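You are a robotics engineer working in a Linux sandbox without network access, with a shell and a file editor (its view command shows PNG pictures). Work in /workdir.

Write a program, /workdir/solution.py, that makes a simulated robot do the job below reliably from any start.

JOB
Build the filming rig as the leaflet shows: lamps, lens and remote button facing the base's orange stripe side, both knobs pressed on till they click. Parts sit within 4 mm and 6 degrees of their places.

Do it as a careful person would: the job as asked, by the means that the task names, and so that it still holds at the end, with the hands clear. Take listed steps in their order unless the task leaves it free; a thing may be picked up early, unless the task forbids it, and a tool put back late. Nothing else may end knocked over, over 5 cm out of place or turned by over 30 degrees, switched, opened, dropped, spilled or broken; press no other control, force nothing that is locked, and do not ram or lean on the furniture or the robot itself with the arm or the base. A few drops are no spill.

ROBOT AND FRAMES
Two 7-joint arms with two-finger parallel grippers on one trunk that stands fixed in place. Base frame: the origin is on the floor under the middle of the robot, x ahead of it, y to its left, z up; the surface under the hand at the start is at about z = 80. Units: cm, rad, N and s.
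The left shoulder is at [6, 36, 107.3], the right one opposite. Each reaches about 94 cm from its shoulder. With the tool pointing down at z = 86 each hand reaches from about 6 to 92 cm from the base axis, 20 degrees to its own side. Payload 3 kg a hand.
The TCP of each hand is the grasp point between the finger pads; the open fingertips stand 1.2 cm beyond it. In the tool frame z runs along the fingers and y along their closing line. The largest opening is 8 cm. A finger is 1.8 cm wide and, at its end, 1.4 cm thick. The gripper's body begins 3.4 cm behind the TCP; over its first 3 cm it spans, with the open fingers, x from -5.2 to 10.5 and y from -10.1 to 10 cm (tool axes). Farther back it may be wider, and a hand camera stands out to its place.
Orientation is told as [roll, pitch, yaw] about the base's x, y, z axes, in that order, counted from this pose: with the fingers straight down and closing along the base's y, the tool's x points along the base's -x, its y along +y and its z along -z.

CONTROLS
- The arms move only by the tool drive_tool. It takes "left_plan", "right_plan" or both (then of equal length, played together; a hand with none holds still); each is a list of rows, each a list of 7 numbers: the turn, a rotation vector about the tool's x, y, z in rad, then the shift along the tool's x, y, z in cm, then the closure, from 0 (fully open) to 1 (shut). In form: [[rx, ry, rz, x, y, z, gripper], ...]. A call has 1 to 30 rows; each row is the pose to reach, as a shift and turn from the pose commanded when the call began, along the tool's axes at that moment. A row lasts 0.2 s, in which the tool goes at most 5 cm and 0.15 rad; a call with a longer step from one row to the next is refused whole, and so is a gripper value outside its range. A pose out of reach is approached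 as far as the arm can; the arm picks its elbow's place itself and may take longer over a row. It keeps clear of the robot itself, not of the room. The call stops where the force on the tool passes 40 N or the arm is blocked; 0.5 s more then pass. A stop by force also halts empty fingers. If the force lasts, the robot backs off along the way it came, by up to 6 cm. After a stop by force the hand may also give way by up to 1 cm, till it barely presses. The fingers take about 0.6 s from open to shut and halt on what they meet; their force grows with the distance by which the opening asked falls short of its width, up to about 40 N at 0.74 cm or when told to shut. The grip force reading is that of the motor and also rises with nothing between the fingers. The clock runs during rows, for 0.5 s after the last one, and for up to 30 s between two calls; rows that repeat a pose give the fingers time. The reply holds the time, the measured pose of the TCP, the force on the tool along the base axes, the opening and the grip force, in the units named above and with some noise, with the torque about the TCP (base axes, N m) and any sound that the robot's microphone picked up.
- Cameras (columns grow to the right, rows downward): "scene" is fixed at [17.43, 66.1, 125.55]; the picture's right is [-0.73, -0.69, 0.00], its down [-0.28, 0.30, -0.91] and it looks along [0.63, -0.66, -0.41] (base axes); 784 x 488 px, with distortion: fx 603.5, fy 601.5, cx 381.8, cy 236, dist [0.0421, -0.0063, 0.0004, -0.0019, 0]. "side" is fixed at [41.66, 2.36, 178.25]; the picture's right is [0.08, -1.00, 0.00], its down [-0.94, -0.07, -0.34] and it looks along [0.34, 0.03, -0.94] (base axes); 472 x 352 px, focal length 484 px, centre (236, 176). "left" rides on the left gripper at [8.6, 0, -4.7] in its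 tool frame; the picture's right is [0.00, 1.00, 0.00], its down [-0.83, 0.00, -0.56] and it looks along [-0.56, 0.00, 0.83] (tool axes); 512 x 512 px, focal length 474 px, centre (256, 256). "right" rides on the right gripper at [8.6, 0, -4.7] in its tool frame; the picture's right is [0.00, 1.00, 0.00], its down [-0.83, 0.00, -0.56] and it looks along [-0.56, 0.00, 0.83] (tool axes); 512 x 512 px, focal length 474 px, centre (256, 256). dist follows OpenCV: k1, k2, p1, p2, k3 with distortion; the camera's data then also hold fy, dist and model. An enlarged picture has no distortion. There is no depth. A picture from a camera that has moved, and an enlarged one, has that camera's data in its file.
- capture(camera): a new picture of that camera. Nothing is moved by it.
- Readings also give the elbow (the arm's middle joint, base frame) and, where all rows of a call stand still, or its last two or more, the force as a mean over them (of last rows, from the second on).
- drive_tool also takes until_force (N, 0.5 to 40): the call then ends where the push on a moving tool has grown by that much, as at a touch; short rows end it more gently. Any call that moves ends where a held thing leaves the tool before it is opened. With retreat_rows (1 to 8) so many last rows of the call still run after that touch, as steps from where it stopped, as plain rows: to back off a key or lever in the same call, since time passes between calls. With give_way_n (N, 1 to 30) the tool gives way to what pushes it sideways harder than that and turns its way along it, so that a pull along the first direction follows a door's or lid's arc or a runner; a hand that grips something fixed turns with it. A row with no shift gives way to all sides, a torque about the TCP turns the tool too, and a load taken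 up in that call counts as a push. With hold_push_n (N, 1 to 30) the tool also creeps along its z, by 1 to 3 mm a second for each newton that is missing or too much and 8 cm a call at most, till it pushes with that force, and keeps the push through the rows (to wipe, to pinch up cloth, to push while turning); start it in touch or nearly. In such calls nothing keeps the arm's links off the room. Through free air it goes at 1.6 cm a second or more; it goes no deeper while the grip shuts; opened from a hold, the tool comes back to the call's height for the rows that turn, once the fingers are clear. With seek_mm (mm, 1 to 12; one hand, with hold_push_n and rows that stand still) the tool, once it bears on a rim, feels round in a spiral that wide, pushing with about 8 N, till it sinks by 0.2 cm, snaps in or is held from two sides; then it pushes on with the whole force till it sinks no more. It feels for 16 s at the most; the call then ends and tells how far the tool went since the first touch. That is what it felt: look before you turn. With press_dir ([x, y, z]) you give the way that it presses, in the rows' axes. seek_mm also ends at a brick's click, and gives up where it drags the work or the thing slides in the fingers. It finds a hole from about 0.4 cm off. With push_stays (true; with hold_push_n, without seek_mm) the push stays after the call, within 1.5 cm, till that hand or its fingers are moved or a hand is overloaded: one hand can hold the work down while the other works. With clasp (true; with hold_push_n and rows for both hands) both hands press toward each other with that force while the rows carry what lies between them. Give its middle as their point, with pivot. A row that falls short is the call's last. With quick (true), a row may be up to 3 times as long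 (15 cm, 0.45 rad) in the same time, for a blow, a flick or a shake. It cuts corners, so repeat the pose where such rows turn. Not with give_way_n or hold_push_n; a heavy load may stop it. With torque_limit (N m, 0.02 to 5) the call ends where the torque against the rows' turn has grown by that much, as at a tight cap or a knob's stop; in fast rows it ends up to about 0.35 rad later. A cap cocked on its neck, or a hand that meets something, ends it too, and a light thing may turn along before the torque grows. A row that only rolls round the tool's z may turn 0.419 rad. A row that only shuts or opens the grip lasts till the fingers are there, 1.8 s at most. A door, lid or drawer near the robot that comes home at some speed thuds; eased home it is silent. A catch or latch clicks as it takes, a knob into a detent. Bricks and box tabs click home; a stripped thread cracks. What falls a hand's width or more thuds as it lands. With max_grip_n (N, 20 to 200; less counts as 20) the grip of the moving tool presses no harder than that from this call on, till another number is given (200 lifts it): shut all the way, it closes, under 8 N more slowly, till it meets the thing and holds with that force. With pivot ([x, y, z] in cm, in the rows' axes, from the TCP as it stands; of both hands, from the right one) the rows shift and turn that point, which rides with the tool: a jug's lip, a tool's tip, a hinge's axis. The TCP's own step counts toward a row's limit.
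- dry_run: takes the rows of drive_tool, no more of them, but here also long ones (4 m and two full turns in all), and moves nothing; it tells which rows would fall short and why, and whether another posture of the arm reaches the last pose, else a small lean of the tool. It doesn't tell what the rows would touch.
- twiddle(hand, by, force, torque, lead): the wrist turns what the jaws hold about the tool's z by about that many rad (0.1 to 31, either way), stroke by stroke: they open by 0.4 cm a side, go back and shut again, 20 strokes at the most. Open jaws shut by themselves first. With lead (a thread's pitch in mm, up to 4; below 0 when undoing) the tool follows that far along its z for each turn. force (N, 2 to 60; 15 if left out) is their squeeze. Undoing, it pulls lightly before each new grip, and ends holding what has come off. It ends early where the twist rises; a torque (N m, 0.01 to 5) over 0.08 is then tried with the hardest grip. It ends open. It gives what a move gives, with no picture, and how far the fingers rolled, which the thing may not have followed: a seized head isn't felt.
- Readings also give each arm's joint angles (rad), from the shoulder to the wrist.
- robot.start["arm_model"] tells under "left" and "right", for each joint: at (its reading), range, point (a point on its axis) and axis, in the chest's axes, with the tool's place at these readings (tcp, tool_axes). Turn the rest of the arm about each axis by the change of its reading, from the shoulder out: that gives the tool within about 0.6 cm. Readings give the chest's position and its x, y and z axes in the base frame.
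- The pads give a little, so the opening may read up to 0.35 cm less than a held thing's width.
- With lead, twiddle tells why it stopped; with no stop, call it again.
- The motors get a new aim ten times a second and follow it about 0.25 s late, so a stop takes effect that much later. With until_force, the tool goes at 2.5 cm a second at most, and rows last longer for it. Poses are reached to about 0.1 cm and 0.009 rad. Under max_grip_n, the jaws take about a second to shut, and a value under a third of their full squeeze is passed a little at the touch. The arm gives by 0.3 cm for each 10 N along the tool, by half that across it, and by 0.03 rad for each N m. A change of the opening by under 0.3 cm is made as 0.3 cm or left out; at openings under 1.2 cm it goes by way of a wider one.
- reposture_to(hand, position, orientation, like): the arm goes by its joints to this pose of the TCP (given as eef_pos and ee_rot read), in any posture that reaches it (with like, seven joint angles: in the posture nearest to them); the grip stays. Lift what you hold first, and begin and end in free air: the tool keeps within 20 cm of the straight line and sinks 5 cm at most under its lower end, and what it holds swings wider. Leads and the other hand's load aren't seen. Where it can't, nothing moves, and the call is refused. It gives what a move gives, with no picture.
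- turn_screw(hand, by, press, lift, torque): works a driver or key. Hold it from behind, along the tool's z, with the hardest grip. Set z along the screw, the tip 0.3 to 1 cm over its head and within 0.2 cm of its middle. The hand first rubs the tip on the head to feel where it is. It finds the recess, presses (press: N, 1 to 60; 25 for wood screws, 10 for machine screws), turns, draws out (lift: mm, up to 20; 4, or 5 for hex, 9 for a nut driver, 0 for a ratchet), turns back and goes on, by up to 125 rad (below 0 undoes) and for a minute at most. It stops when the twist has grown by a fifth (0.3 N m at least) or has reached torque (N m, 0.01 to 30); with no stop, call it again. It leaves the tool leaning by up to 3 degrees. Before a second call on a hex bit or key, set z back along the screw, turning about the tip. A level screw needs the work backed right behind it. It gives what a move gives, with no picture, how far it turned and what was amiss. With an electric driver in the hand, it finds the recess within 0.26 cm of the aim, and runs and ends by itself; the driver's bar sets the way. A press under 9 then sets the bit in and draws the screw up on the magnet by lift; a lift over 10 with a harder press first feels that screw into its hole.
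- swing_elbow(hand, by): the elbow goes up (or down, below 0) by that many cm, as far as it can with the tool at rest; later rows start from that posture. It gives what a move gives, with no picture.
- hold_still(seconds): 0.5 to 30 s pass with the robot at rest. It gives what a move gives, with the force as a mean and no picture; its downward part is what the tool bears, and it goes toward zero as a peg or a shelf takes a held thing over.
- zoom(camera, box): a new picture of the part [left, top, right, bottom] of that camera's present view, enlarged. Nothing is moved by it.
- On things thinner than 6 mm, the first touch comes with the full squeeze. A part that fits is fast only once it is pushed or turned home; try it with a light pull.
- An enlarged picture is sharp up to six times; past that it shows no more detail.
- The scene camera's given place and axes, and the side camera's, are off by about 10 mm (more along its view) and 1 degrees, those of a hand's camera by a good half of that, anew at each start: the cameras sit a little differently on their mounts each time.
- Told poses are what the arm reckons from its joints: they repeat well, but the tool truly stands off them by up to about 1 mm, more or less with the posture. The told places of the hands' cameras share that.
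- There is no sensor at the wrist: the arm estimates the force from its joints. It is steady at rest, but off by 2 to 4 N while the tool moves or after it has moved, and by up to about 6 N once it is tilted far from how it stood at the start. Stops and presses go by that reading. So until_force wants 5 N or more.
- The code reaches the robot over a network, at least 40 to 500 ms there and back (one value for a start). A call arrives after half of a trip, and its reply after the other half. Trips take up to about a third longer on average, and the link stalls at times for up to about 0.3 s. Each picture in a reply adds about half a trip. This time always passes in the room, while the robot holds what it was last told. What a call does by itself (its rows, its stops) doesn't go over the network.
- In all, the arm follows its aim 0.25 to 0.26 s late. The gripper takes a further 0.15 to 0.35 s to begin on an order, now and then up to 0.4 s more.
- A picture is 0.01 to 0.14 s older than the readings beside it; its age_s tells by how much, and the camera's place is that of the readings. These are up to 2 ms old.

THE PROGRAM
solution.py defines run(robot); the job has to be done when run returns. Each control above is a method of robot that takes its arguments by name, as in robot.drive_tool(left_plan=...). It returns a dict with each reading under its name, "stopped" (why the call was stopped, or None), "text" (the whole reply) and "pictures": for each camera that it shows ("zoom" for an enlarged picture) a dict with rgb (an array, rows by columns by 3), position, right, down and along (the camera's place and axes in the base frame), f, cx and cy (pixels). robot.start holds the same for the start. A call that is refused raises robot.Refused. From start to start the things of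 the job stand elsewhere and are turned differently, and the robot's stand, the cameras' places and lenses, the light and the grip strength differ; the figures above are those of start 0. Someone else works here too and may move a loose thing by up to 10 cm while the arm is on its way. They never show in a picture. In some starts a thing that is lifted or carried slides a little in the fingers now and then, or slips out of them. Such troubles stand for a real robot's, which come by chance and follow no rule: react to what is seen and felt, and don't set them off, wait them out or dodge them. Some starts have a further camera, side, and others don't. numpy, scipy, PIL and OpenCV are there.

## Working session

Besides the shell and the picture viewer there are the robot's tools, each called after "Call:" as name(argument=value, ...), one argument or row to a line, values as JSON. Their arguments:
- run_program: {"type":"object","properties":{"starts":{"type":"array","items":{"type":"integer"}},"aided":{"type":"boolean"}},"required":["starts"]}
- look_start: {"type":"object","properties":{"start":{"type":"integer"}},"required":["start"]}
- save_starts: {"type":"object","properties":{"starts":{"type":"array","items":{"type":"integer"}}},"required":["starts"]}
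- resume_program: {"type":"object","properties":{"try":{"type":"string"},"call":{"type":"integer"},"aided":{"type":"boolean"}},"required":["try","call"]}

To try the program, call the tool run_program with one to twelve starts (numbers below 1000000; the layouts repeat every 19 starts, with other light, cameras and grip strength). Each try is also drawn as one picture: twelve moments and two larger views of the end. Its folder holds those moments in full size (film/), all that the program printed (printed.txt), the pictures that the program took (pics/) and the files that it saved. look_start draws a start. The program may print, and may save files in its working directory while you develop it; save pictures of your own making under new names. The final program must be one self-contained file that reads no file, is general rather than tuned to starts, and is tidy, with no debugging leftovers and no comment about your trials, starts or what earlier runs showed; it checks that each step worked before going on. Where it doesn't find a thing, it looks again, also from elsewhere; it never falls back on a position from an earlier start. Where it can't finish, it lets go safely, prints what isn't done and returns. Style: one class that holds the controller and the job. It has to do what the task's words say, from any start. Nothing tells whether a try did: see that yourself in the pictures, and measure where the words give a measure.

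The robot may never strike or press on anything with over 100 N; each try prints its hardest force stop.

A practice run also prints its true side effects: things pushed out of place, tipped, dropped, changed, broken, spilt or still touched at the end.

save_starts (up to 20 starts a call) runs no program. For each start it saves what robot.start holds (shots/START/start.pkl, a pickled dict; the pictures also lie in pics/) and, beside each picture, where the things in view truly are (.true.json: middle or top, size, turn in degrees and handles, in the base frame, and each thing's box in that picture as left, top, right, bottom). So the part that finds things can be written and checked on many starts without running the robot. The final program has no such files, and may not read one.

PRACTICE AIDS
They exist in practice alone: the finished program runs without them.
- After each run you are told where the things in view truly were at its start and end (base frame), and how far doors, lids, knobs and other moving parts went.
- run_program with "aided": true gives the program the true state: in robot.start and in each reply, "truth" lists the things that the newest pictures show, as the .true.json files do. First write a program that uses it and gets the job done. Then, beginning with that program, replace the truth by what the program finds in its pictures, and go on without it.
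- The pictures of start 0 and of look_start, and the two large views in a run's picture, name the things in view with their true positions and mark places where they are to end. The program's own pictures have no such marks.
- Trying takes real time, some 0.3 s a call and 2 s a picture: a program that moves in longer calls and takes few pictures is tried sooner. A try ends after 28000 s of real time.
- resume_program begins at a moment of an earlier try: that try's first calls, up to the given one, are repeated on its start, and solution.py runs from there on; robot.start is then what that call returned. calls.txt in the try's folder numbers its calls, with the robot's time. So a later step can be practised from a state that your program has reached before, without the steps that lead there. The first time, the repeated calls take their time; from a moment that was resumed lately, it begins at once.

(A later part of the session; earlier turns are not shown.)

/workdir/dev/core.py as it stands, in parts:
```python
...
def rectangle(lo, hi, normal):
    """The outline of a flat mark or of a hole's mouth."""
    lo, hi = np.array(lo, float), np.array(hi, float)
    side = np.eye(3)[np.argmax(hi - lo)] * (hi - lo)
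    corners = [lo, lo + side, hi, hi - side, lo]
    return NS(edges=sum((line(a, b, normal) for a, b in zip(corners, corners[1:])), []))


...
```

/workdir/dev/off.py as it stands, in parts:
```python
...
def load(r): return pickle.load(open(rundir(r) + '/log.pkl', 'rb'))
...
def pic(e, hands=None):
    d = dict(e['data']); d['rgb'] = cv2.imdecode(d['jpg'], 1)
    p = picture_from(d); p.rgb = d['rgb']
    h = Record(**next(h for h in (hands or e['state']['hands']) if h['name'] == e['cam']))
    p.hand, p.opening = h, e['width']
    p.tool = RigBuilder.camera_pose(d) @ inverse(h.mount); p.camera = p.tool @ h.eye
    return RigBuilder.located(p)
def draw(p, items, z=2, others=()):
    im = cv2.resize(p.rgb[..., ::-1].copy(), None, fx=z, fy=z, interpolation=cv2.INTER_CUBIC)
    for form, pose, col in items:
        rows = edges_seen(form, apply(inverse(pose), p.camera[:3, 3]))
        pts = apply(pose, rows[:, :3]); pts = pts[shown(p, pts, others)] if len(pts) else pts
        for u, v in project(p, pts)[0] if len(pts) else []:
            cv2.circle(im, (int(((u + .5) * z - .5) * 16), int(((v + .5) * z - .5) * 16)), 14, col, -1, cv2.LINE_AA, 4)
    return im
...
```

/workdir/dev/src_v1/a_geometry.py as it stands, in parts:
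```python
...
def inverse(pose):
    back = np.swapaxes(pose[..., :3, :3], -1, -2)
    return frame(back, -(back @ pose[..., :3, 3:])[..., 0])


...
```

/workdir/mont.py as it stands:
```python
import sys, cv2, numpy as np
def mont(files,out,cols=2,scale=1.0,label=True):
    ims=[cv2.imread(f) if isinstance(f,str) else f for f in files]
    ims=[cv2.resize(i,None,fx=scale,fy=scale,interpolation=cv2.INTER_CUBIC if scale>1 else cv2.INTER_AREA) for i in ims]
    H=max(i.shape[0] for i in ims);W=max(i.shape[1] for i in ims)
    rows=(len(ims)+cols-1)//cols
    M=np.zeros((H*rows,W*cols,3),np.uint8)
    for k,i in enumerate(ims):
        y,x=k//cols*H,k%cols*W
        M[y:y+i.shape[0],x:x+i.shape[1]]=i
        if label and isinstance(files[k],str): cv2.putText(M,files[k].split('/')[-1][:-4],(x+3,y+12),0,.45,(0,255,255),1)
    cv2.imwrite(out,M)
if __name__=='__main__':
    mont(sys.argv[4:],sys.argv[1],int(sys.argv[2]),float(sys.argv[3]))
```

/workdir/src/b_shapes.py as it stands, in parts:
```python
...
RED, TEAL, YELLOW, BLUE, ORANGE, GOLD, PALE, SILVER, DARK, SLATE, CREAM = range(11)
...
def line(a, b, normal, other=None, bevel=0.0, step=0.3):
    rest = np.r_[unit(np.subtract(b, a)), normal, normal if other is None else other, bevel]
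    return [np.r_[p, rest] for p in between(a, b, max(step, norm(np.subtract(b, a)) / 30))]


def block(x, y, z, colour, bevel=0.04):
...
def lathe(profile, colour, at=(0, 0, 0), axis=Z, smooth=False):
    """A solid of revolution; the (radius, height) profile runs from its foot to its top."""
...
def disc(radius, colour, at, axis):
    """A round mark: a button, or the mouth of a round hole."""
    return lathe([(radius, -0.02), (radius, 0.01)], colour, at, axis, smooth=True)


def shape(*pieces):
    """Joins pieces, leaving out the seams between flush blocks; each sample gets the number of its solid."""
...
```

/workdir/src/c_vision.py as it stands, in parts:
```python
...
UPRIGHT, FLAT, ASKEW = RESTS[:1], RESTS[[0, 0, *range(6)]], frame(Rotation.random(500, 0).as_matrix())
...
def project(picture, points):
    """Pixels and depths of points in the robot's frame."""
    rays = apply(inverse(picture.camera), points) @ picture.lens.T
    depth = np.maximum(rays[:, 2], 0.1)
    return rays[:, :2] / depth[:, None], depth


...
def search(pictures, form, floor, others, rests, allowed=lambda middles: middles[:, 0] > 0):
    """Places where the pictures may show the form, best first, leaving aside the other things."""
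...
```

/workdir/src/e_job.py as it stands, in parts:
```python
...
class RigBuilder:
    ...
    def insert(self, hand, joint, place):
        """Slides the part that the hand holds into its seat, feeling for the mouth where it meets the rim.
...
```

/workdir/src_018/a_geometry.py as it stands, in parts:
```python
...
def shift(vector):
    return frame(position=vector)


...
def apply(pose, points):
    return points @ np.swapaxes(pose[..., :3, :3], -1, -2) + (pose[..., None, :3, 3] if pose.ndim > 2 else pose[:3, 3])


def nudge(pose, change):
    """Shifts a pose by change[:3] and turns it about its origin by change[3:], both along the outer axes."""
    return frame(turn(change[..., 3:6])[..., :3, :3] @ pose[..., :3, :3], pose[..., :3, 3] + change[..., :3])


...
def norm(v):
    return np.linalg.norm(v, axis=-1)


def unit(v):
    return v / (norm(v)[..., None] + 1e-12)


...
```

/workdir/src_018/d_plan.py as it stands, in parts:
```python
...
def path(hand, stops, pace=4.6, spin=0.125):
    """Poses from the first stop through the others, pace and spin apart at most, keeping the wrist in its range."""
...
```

```bash
cd /workdir; sed -n '1461,1516p;1624,1668p' runs/020_start13/trace.txt | cut -c1-230
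```

```text
[1572.7 c573] FOUND blue filter [60.88 -0.94 80.68] [-65.  -71.2 -61.1] cpu 35 err [-0.02  0.06  0.08] tilt 90/90
[1572.7 c574] drive r 12  [40.01, -44.94, 113.98] F [0.3, 1.8, 0.6] w 7.99 j [0.6, -0.8, -0.6, 2.5, -0.5, 1.4, 0.2] 
[1602.1 c575] PLAN blue filter left cost 24.9 w2.4  [-1.13  0.    7.2 ] [-1.  3.] -82 15.8 -> [ -0. -86.] -180 11.2 cpu 6.7
[1602.1 c576] drive l 14  [60.78, 2.29, 88.77] F [1.4, 0.1, -0.1] w 3.74 j [0.4, 0.5, 0.2, 1.8, -0.1, 0.8, -0.9] 
[1605.5 c577] picture 174
[1605.5 c577]   obs blue filter q0.95 s1.00 d[-0.03 -0.03  0.02] [ 0.9 -2.3  0.1] sd[0.01 0.05 0.06]
[1605.5 c577]   trk blue filter True err [-0.06  0.03  0.14] tilt 90/90
[1605.5 c578] drive l 2  [60.47, 2.25, 84.44] F [1.3, 0.4, 1.2] w 3.74 j [0.4, 0.6, 0.1, 1.9, -0.1, 0.7, -0.8] 
[1607.1 c579] drive l 6 {'until_force': 10} [60.43, 2.22, 81.87] F [0.0, -0.2, 1.2] w 3.74 j [0.4, 0.6, 0.1, 1.8, -0.1, 0.7, -0.8] 
[1608.9 c580] drive l 1  [60.43, 2.22, 81.88] F [-0.2, -0.3, 1.5] w 2.27 j [0.4, 0.6, 0.1, 1.8, -0.1, 0.7, -0.8] 
[1610.1 c581] drive l 2  [60.45, 2.24, 84.37] F [1.3, 0.8, 1.1] w 2.27 j [0.4, 0.6, 0.1, 1.9, -0.1, 0.7, -0.8] 
[1611.0 c581] < take True
[1611.0 c582] drive l 24  [77.67, -6.01, 109.1] F [-5.8, 2.4, -0.7] w 2.27 j [1.1, 0.7, -0.6, 1.4, -1.9, 0.5, -0.7] 
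[1616.5 c583] picture 175
[1616.5 c583]   obs blue filter q0.43 s0.16 d[-0.25 -0.01 -0.14] [-0.1  0.3 -0. ] sd[0.22 0.1  0.1 ]
[1616.5 c583]   obs blue filter q0.85 s0.39 d[4.6  0.05 0.63] [  0.6 -35.5  -0.5] sd[0.27 0.11 0.43]
[1616.5 c583]   trk blue filter True err [ 0.32 -0.03  0.29] tilt 25/32
[1616.5 c583]   obs base None
[1616.5 c583]   trk base None err [-0.03  0.11  0.04] tilt 0/0
[1616.5 c583]   obs lamp None
[1616.5 c583]   trk lamp None err [-0.13  0.03  0.1 ] tilt 4/4
[1616.5 c583] < insert False
[1616.5 c584] PLAN blue filter left cost 4.4 w2.4  [-0.97   0.007  8.427] [  0. -87.] -180 11.2 -> [  0. -51.] -179 9.4 cpu 0.7
[1616.5 c585] drive l 8  [77.98, -6.05, 110.28] F [-1.7, 1.1, -0.7] w 2.27 j [0.6, 0.6, -0.1, 1.4, -0.8, 0.5, -2.0] 
[1620.3 c586] picture 176
[1620.3 c586]   obs blue filter q0.79 s0.38 d[ 0.02 -0.02 -0.  ] [-0.1 -0.1 -0.9] sd[0.02 0.13 0.12]
[1620.3 c586]   trk blue filter True err [ 0.37 -0.03  0.01] tilt 11/4
[1620.3 c586]   obs base q0.73 s0.15 d[-0.    0.04  0.07] [-0.  0. -0.] sd[0.01 0.02 0.05]
[1620.3 c586]   trk base None err [-0.03  0.11  0.04] tilt 0/0
[1620.3 c586]   obs lamp q0.52 s0.39 d[ 0.02  0.07 -0.01] [-0.4  0.2 -0. ] sd[0.04 0.03 0.06]
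[1620.3 c586]   obs lamp q0.54 s0.42 d[0.03 0.1  0.07] [-0.1  0.1 -0.2] sd[0.03 0.04 0.11]
[1620.3 c586]   trk lamp True err [-0.1   0.13  0.09] tilt 4/4
[1620.3 c587] drive l 10 {'until_force': 10} [77.87, -5.96, 106.75] F [-1.7, 1.1, 0.6] w 2.27 j [0.7, 0.7, -0.1, 1.4, -0.9, 0.5, -1.9] 
[1624.2 c588] picture 177
[1624.2 c588]   obs blue filter q0.83 s0.50 d[ 0. -0. -0.] [-0.   0.  -0.2] sd[0.23 0.13 0.12]
[1624.2 c588]   trk blue filter True err [ 0.33 -0.04  0.02] tilt 11/4
[1624.2 c588]   obs base q0.84 s0.12 d[-0.    0.06  0.11] [-0.   0.  -0.1] sd[0.01 0.02 0.05]
[1624.2 c588]   trk base None err [-0.03  0.11  0.04] tilt 0/0
[1624.2 c588]   obs lamp q0.45 s0.37 d[0.03 0.02 0.03] [ 0.   0.8 -0. ] sd[0.03 0.04 0.07]
[1624.2 c588]   obs lamp q0.46 s0.42 d[0.1  0.03 0.04] [ 0.1 -1.1  0. ] sd[0.05 0.04 0.1 ]
[1624.2 c588]   trk lamp True err [-0.02  0.15  0.11] tilt 4/5
[1624.2 c589] drive l 29 {'until_force': 8} [77.42, -5.97, 99.28] F [-3.1, 1.2, -0.7] w 2.27 j [0.7, 0.7, -0.2, 1.4, -1.0, 0.4, -1.7] 
[1631.9 c589] < insert True
[1631.9 c590] drive l 1  [77.52, -6.1, 99.19] F [-1.8, 1.1, 0.7] w 3.56 j [0.7, 0.7, -0.2, 1.4, -1.0, 0.4, -1.7]  heard: thud
[1633.2 c591] drive l 6  [72.1, -6.12, 103.66] F [-2.3, 1.8, 0.6] w 3.56 j [0.8, 0.5, -0.3, 1.6, -1.0, 0.4, -1.7] 
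[1634.9 c592] picture 178
[1634.9 c592]   obs base q0.43 s0.34 d[0.   0.04 0.08] [-0. -0.  0.] sd[0.01 0.02 0.05]
[1634.9 c592]   obs base q0.43 s0.34 d[0.   0.04 0.07] [-0. -0. -0.] sd[0.01 0.02 0.05]
[1634.9 c592]   trk base True err [-0.03  0.15  0.11] tilt 0/0
[1634.9 c592]   obs blue filter q0.10 s0.60 d[-0.02 -0.01 -0.  ] [0.2 0.1 0.1] sd[0.03 0.08 0.1 ]
[1634.9 c592]   obs blue filter q0.37 s1.00 d[-0.6   0.25 -1.37] [ -5.2 -13.6  -0.1] sd[0.09 0.06 0.57]
[1634.9 c592]   trk blue filter False err [0.77 0.21 9.64] tilt 15/5 BIG
[1634.9 c592] EXC in advance RuntimeError('the blue filter does not seem to be in its seat')
[1634.9 c593] drive l 9 {'until_force': 20} [68.99, -6.25, 106.23] F [-1.0, 1.2, 1.0] w 3.56 j [0.8, 0.4, -0.3, 1.7, -1.0, 0.5, -1.6] 
[1638.8 c594] drive l 20  [69.67, 16.43, 112.53] F [1.7, -0.5, 2.3] w 7.99 j [0.5, 0.3, -0.2, 1.6, 0.0, 1.2, -0.8] 
[1643.4 c595] drive l 4  [69.76, 18.72, 113.23] F [1.9, 0.8, 0.4] w 7.99 j [0.5, 0.3, -0.3, 1.5, 0.1, 1.3, -0.7] 
[1761.6 c623] FOUND blue filter [77.31 -6.01 85.98] [ 0.1 14.9 -1.6] cpu 88 err [ 0.01 -0.01  0.08] tilt 15/15
[1761.6 c624] PLAN blue filter right cost 29.9 w0.3  [ 0.    -2.809  5.433] [75.  3.] -103 6.4 -> [75.  1.] -93 7.7 cpu 2.5
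[1761.6 c625] drive r 26  [77.89, -15.62, 89.24] F [-0.3, 0.2, 2.2] w 1.62 j [0.4, 1.1, -0.6, 1.3, 1.8, 1.7, 1.2] 
[1798.2 c626] picture 191
[1798.2 c626]   obs blue filter q0.86 s0.82 d[-0.06 -0.02 -0.  ] [ 0.2 -0.4 -0.4] sd[0.03 0.09 0.12]
[1798.2 c626]   trk blue filter True err [-0.07 -0.06  0.09] tilt 15/15
[1798.2 c627] drive r 2  [77.69, -11.3, 88.11] F [-1.9, 0.0, 2.2] w 1.62 j [0.4, 1.1, -0.6, 1.3, 1.8, 1.6, 1.2] 
[1799.9 c628] drive r 6 {'until_force': 10} [77.71, -8.9, 87.51] F [-1.0, 1.2, 0.9] w 1.62 j [0.5, 1.1, -0.5, 1.2, 1.8, 1.6, 1.2] 
[1801.7 c629] drive r 1  [77.63, -8.86, 87.49] F [-0.1, 1.0, 0.7] w 0.22 j [0.5, 1.1, -0.5, 1.2, 1.8, 1.6, 1.2] 
[1802.7 c630] drive r 2  [77.64, -8.89, 89.89] F [1.2, 1.8, -1.8] w 0.22 j [0.5, 1.1, -0.6, 1.3, 1.9, 1.6, 1.2] 
[1803.6 c630] < take True
[1803.6 c631] drive r 9  [78.88, -8.81, 107.3] F [-1.7, 0.7, 2.4] w 0.22 j [0.5, 0.8, -0.6, 1.3, 1.8, 1.6, 1.2] 
[1806.3 c632] picture 192
[1806.3 c632]   obs blue filter q0.79 s0.61 d[-0.1   0.08  0.06] [ 0.2  0.8 -0.1] sd[0.04 0.17 0.11]
[1806.3 c632]   trk blue filter True err [-0.19  0.07  0.16] tilt 4/5
[1806.3 c632]   obs base q0.61 s0.25 d[-0.16 -0.06 -0.03] [ 0. -0.  0.] sd[0.01 0.04 0.06]
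[1806.3 c632]   obs base q0.62 s0.25 d[-0.18 -0.1   0.  ] [ 0.  -0.  -0.2] sd[0.02 0.04 0.06]
[1806.3 c632]   trk base True err [-0.14  0.04  0.05] tilt 0/0
[1806.3 c632]   obs lamp None
[1806.3 c632]   trk lamp None err [-6.43  0.24 11.21] tilt 100/4 BIG
[1806.3 c633] drive r 10 {'until_force': 10} [78.57, -8.97, 103.72] F [-0.6, 1.0, 3.7] w 0.22 j [0.5, 0.9, -0.6, 1.3, 1.8, 1.6, 1.2] 
[1810.2 c634] picture 193
[1810.2 c634]   obs blue filter q0.75 s0.63 d[-0.   -0.01 -0.01] [-0.1  0.  -0.1] sd[0.04 0.2  0.14]
[1810.2 c634]   trk blue filter True err [-0.18  0.04  0.1 ] tilt 3/4
[1810.2 c634]   obs base q0.75 s0.20 d[-0.   -0.01  0.01] [ 0.  0. -0.] sd[0.01 0.04 0.05]
[1810.2 c634]   trk base True err [-0.14  0.02  0.05] tilt 0/0
[1810.2 c634]   obs lamp q0.39 s0.13 d[ 0.04  0.01 -0.04] [-0.   0.5 -0.3] sd[0.03 0.05 0.07]
[1810.2 c634]   trk lamp None err [-6.42  0.21 11.2 ] tilt 100/4 BIG
[1810.2 c635] drive r 29 {'until_force': 8} [78.03, -9.01, 96.24] F [-1.3, -0.1, 1.5] w 0.22 j [0.5, 1.0, -0.6, 1.3, 1.8, 1.6, 1.1] 
[1817.8 c635] < insert True
[1817.8 c636] drive r 1  [78.15, -9.0, 96.26] F [-0.9, 0.5, 2.2] w 1.51 j [0.5, 1.0, -0.6, 1.3, 1.8, 1.6, 1.1] 
[1819.1 c637] drive r 6  [78.23, -15.78, 98.06] F [-1.1, 1.2, 1.7] w 1.51 j [0.4, 0.9, -0.7, 1.3, 1.8, 1.7, 1.0] 
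[1820.9 c638] picture 194
[1820.9 c638]   obs base q0.54 s0.38 d[-0.01 -0.   -0.01] [-0. -0.  0.] sd[0.01 0.03 0.04]
[1820.9 c638]   obs base q0.54 s0.38 d[-0.   -0.   -0.01] [-0. -0.  0.] sd[0.01 0.03 0.04]
[1820.9 c638]   trk base True err [-0.15  0.02  0.04] tilt 0/0
[1820.9 c638]   obs blue filter q0.05 s0.38 d[ 0.01 -0.01 -0.01] [ 0.2  0.4 -1.3] sd[0.09 0.09 0.1 ]
[1820.9 c638]   obs blue filter q0.05 s0.33 d[ 0.04 -0.02 -0.26] [ 0.3  0.2 -2.5] sd[0.24 0.29 0.65]
[1820.9 c638]   trk blue filter False err [-4.55  6.12 13.42] tilt 89/4 BIG
[1820.9 c638] EXC in advance RuntimeError('the blue filter does not seem to be in its seat')
[1820.9 c639] drive r 9 {'until_force': 20} [78.28, -19.62, 99.13] F [-1.6, 3.2, 0.2] w 1.51 j [0.4, 0.9, -0.7, 1.3, 1.7, 1.8, 1.0] 
[1824.8 c640] drive r 18  [62.7, 12.62, 113.53] F [1.0, 1.5, 1.7] w 7.99 j [1.1, 0.9, -1.0, 0.7, 0.7, 1.7, 1.4] 
[1829.1 c641] picture 195
[1829.1 c642] drive r 16  [70.08, -8.96, 113.43] F [0.2, 1.4, 0.3] w 7.99 j [1.0, 0.6, -0.9, 1.2, 0.5, 1.5, -0.7] 
[1833.3 c643] picture 196
```

```bash
cd /workdir; python3 dev/off.py 020_start13 "175 176 177 192" /tmp/a.png 1.4 2; grep -nE "picture (86|92|105)$" runs/020_start4/trace.txt; python3 dev/off.py 020_start4 "86 92 105" /tmp/b.png 1.2 3 "" x
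```

```text
595:[ 774.7 c296] picture 86
638:[ 844.8 c312] picture 92
712:[ 982.3 c344] picture 105
```

View /tmp/a.png

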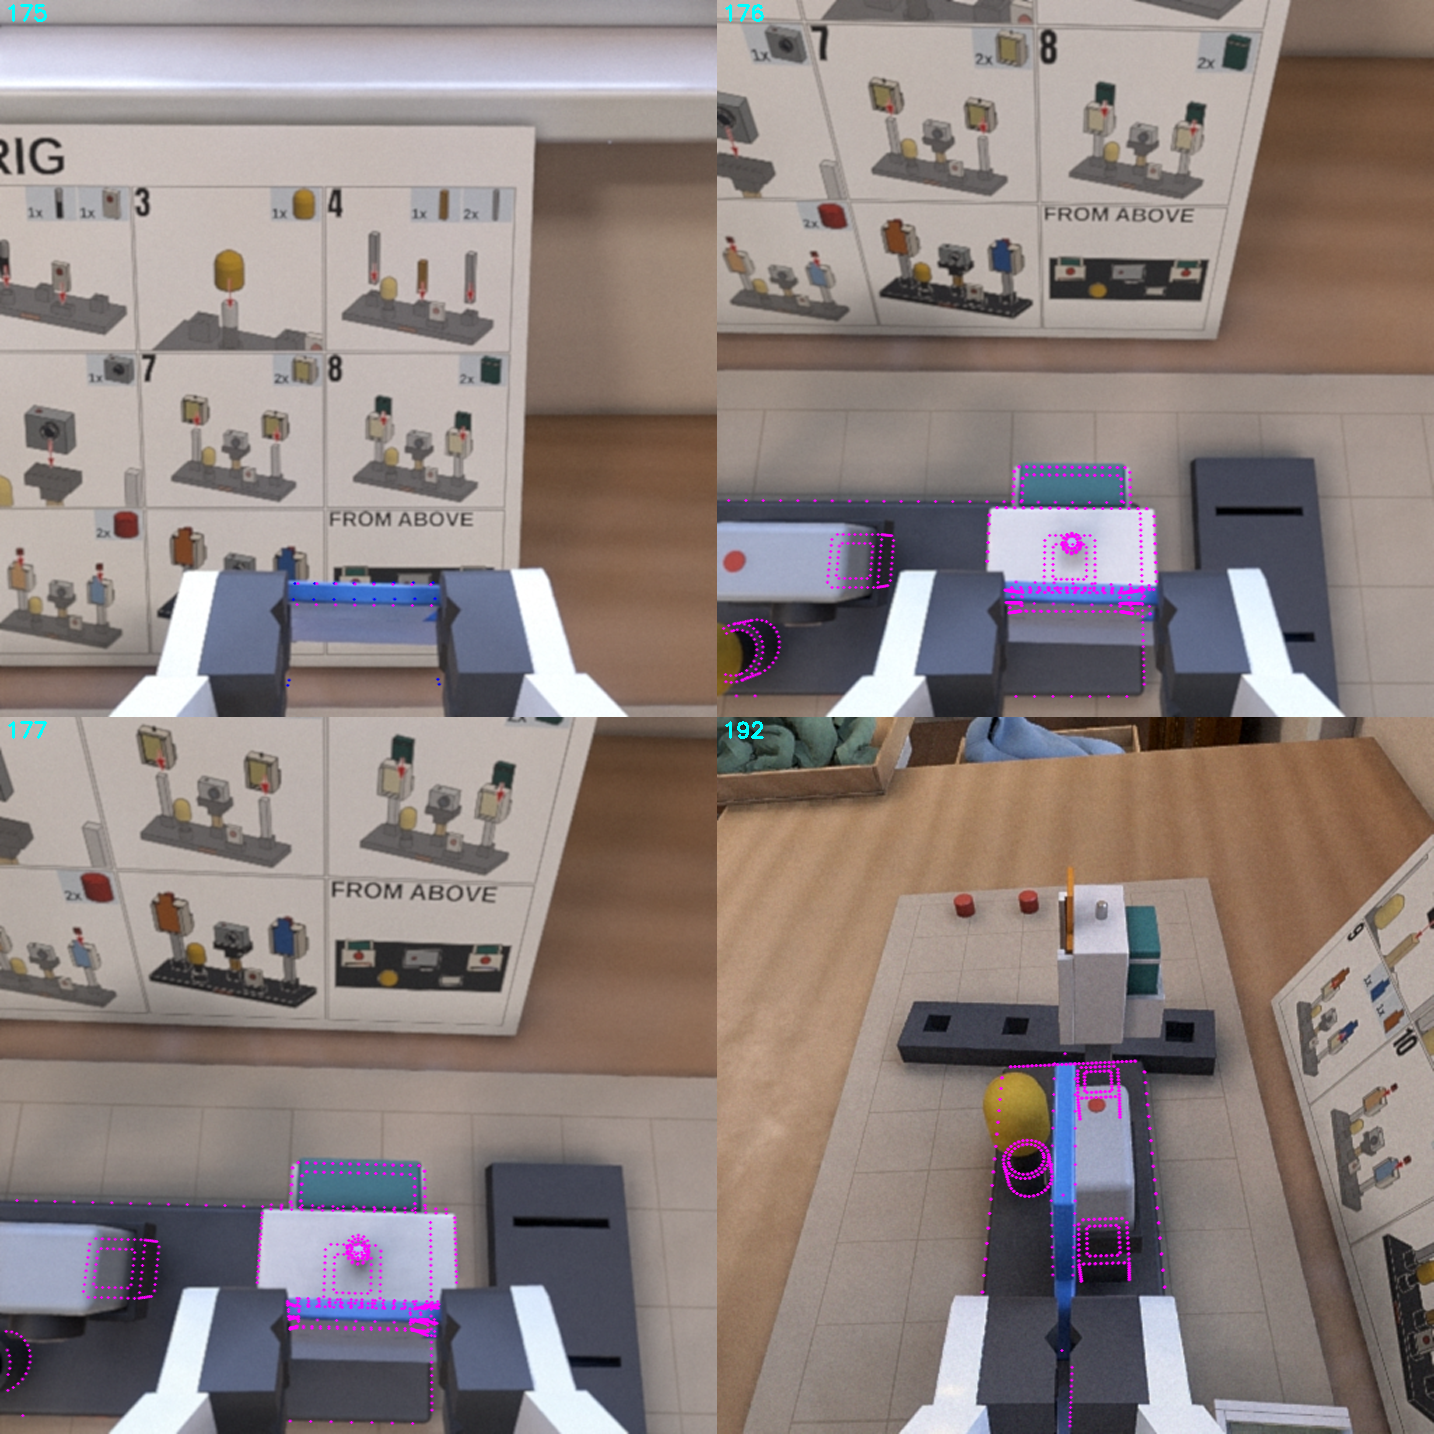

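View /tmp/b.png

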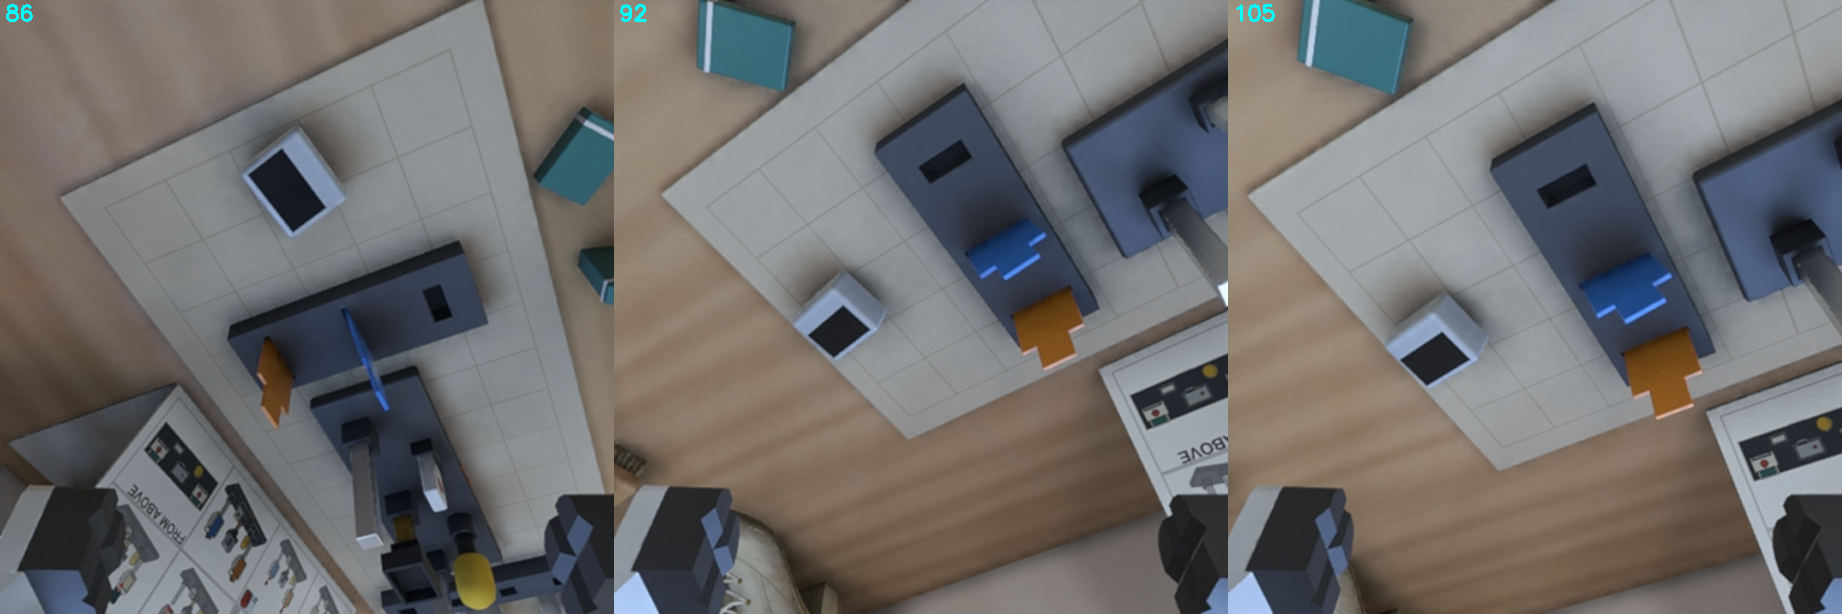

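```bash
cd /workdir; cat > /tmp/scr.py <<'E'
import sys; sys.path.insert(0,'/workdir/dev')
from off import *
L=load('020_start4'); ps=[pic(L['log'][i],L['end']['hands']) for i in (86,92,105)]
tr=L['log'][86]['truth']; tr=tr['things'] if isinstance(tr,dict) else tr
print([x for x in tr if 'camera' in x['name']])
c=np.array([x for x in tr if x['name'].endswith('camera')][0]['centre'])
form=shape(block(1.39, 2.69, (0, 4.6), PALE, 0.33), disc(0.4, RED, (0, 1.4, 4.65), Z),
        lathe([(1.18, 1.39), (1.18, 2.18)], DARK, (0, -0.8, 3), -X), block((1.3,1.41),2.1,(1.5,4.1),DARK,0))
pl=search(ps,form,80.5,[],ASKEW,lambda m: norm(m-c)<3)
for p in pl[:3]: print(p.quality,p.evidence,apply(p.pose,form.middle))
P=pl[0].pose
ims=[]
for p in ps:
    # rectify the back face
    ys,zs=np.meshgrid(np.linspace(-3.5,3.5,561),np.linspace(5.5,-1,521))
    px=project(p,apply(P,np.c_[np.full(ys.size,1.4),ys.ravel(),zs.ravel()]))[0].reshape(*ys.shape,2).astype(np.float32)
    im=cv2.remap(p.rgb[...,::-1].copy(),px,None,cv2.INTER_CUBIC)
    g=im.mean(2); row=g[220]; col=g[:,280]
    print('y',ys[0][np.nonzero(np.diff(row<60))[0]],'z',zs[:,0][np.nonzero(np.diff(col<60))[0]])
    cv2.rectangle(im,(int((3.5-2.69)*80),int(.9*80)),(int((3.5+2.69)*80),int(5.5*80)),(255,0,255),1)
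    ims.append(im)
mont(ims,'/tmp/a.png',3,1)
E
OMP_NUM_THREADS=1 python3 /tmp/scr.py
```

```text
[{'name': 'camera cradle', 'centre': [74.1, 5.0, 89.0], 'size': [6.2, 3.6, 3.5], 'yaw': -91.0, 'tilt': 0, 'foot_top_z': [87.3, 90.8]}, {'name': 'pocket camera', 'centre': [69.4, -29.5, 82.3], 'size': [5.4, 3.6, 4.6], 'yaw': 103.0, 'tilt': 81, 'foot_top_z': [79.7, 84.8]}]
0.4537800360044064 59.93290641118322 [ 69.703 -29.422  81.908]
0.42212197262747764 50.28143671580166 [ 69.44  -29.03   82.356]
0.30617358819151314 7.77137295876195 [ 68.783 -28.989  83.03 ]
y [-2.1   2.55] z [4.075 1.462]
y [-1.525  2.413] z [4.075 1.512]
y [-1.462  2.475] z [4.1   1.525]
```

View /tmp/a.png

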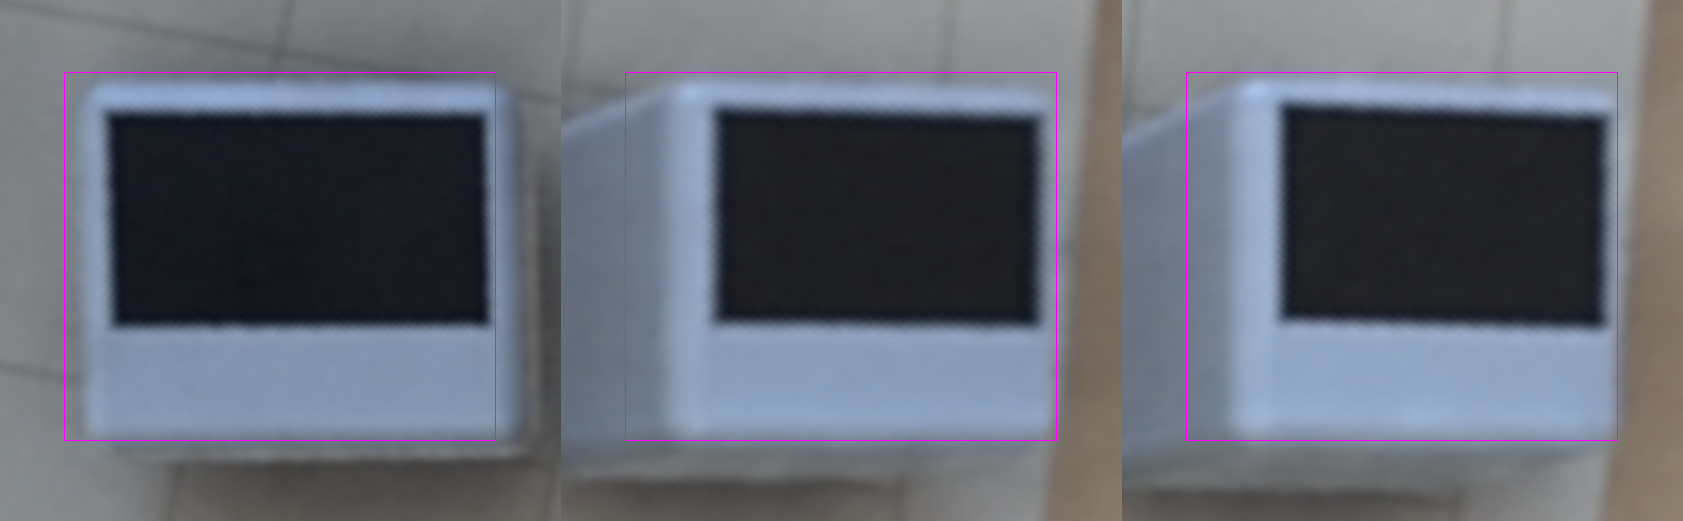

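```bash
cd /workdir; sed -i 's/block((1.3,1.41),2.1,(1.5,4.1),DARK,0)/block((1.3,1.41),2.39,(1.5,4.2),DARK,0)/' /tmp/scr.py; cat >> /tmp/scr.py <<'E'
mont([draw(p,[(form,P,(255,0,255))],4)[int(4*(project(p,c[None])[0][0,1]-60)):int(4*(project(p,c[None])[0][0,1]+60)),int(4*(project(p,c[None])[0][0,0]-60)):int(4*(project(p,c[None])[0][0,0]+60))].copy() for p in ps]+[cv2.resize(i,(480,480)) for i in ims],'/tmp/a.png',3,1)
print(np.degrees(np.arccos(P[2,:3])))
for p in ps:
    px=project(p,apply(P,np.array([[1.39,0,0.8]])))[0][0].astype(int); v=p.rgb[px[1]-1:px[1]+2,px[0]-1:px[0]+2].mean((0,1))+8; print(np.log(v[0]/v[1]),np.log(v[2]/v[1]),np.log(v.max()/100))
E
OMP_NUM_THREADS=1 python3 /tmp/scr.py
```

```text
[{'name': 'camera cradle', 'centre': [74.1, 5.0, 89.0], 'size': [6.2, 3.6, 3.5], 'yaw': -91.0, 'tilt': 0, 'foot_top_z': [87.3, 90.8]}, {'name': 'pocket camera', 'centre': [69.4, -29.5, 82.3], 'size': [5.4, 3.6, 4.6], 'yaw': 103.0, 'tilt': 81, 'foot_top_z': [79.7, 84.8]}]
0.4566787456198096 63.662985461855016 [ 69.304 -29.261  82.75 ]
0.4513693569057212 61.60555094789464 [ 69.271 -29.225  82.808]
0.38712079111740605 38.26159583810672 [ 69.045 -29.092  83.705]
y [-1.712  2.7  ] z [4.338 1.825]
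y [-2.325  1.975] z [4.2   1.775]
y [-2.312  2.   ] z [4.138 1.737]
[17.599 99.544 75.355]
-0.1319184890490579 0.16558625434172852 0.6187827652710829
-0.13052838736475303 0.16685163502182285 0.6909224855378342
-0.1289739476244097 0.1691738522825646 0.7414081041771987
```

View /tmp/a.png

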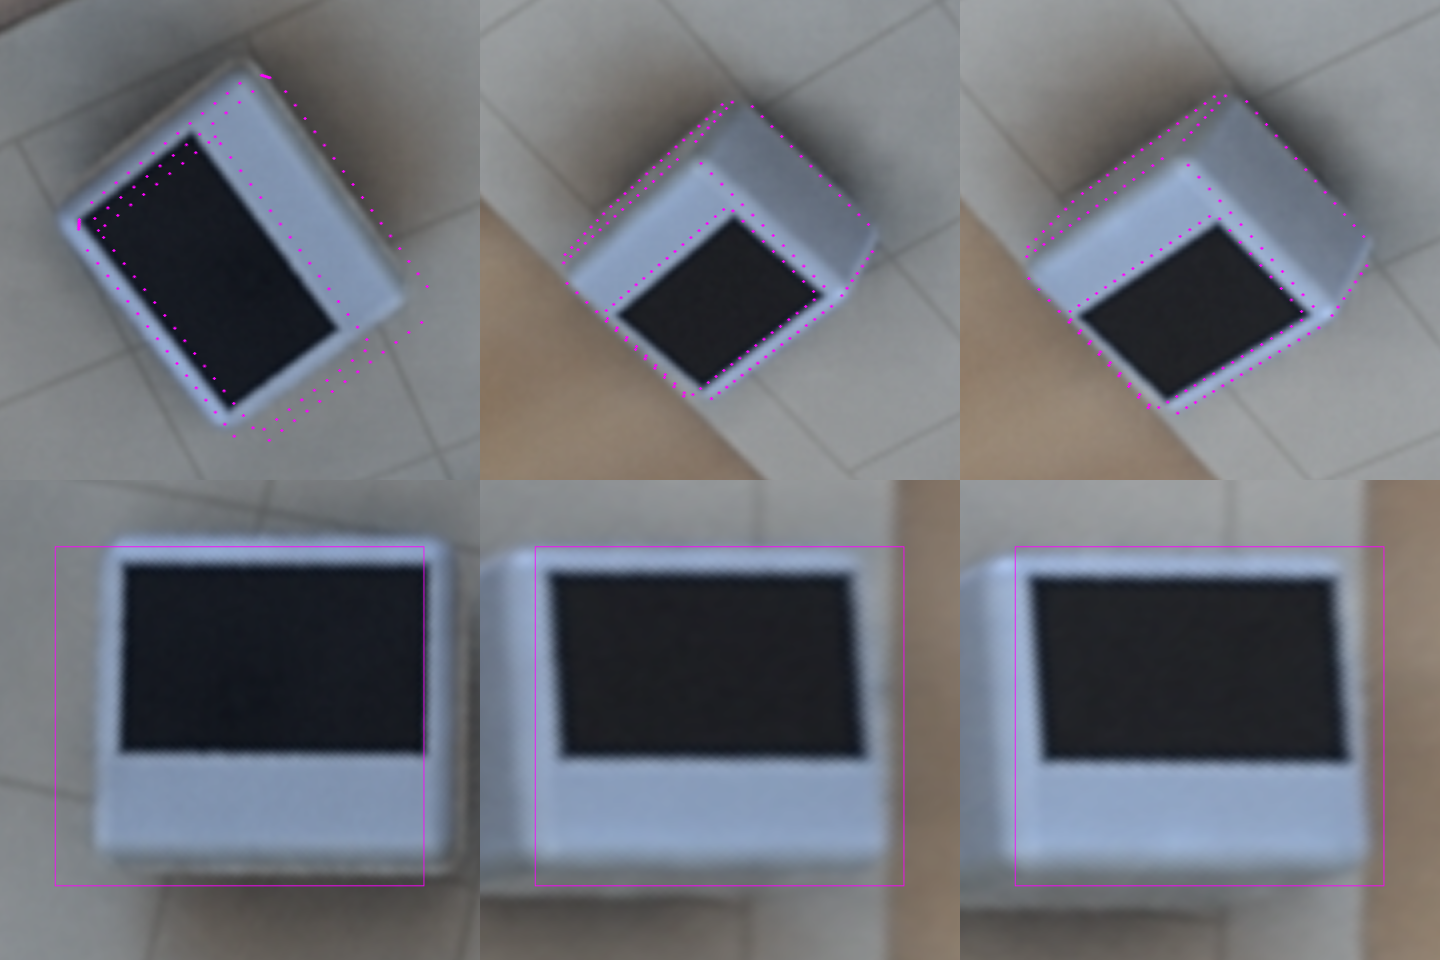

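```bash
cd /workdir; cat > /tmp/scr2.py <<'E'
import sys; sys.path.insert(0,'/workdir/dev')
from off import *
L=load('020_start4'); ps=[pic(L['log'][i],L['end']['hands']) for i in (86,92,105)]
c=np.array([69.4,-29.5,83.5]); quads=[]
for p in ps:
    u=project(p,c[None])[0][0]; big=cv2.resize(p.rgb.mean(2).astype(np.float32),None,fx=4,fy=4,interpolation=cv2.INTER_CUBIC)
    n,lab=cv2.connectedComponents(np.uint8(big<85)); m=np.uint8(lab==lab[int(u[1]*4),int(u[0]*4)])
    ct=max(cv2.findContours(m,cv2.RETR_EXTERNAL,cv2.CHAIN_APPROX_NONE)[0],key=len)[:,0].astype(float)
    q=cv2.approxPolyDP(np.int32(ct),15,True)[:,0].astype(float); lines=[]
    for a,b in zip(q,np.roll(q,-1,0)):
        t=(ct-a)@unit(b-a)/norm(b-a); d=np.abs((ct-a)@(unit(b-a)[::-1]*[1,-1])); s=ct[(t>.2)&(t<.8)&(d<12)]
        v=cv2.fitLine(np.float32(s),cv2.DIST_L2,0,.01,.01)[:,0]; lines.append(np.cross([v[2],v[3],1],[v[2]+v[0],v[3]+v[1],1]))
    q=np.array([np.cross(a,b) for a,b in zip(lines,np.roll(lines,1,0))]); q=(q[:,:2]/q[:,2:]+.5)/4-.5
    quads.append(q)
def res(x,sh):
    P=nudge(shift(c),x[:6]); pts=apply(P,np.array([[1,1,0],[1,-1,0],[-1,-1,0],[-1,1,0]])*[x[6],x[7],0])
    return np.concatenate([(project(p,pts)[0]-np.roll(q,s,0)).ravel() for p,q,s in zip(ps,quads,sh)])
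best=min(((least_squares(res,[0,0,0,0,0,y,2.2,1.3],args=(sh,)),sh) for sh in itertools.product(range(4),repeat=3) for y in (0,1.5)),key=lambda r:r[0].cost)
x=best[0].x; print(x,best[0].cost); P=nudge(shift(c),x[:6])
tr=np.array([69.4,-29.5,82.3]); print('true middle in screen frame',apply(inverse(P),tr), np.degrees(np.arccos(P[2,:3])))
ims=[]
for p in ps:
    ys,zs=np.meshgrid(np.linspace(-4,4,561),np.linspace(4,-4,561))
    px=project(p,apply(P,np.c_[ys.ravel(),zs.ravel(),0*ys.ravel()]))[0].reshape(*ys.shape,2).astype(np.float32)
    im=cv2.remap(p.rgb[...,::-1].copy(),px,None,cv2.INTER_CUBIC)
    for k in range(9): cv2.line(im,(70*k,0),(70*k,560),(255,0,255),1); cv2.line(im,(0,70*k),(560,70*k),(255,0,255),1)
    ims.append(im)
mont(ims,'/tmp/a.png',3,1)
E
OMP_NUM_THREADS=1 python3 /tmp/scr2.py
```

```text
[ 0.481 -0.276  0.468  0.035 -0.275  1.779  2.258 -1.293] 0.3966428974389781
true middle in screen frame [ 0.087  0.688 -1.616] [80.077 99.582 13.862]
```

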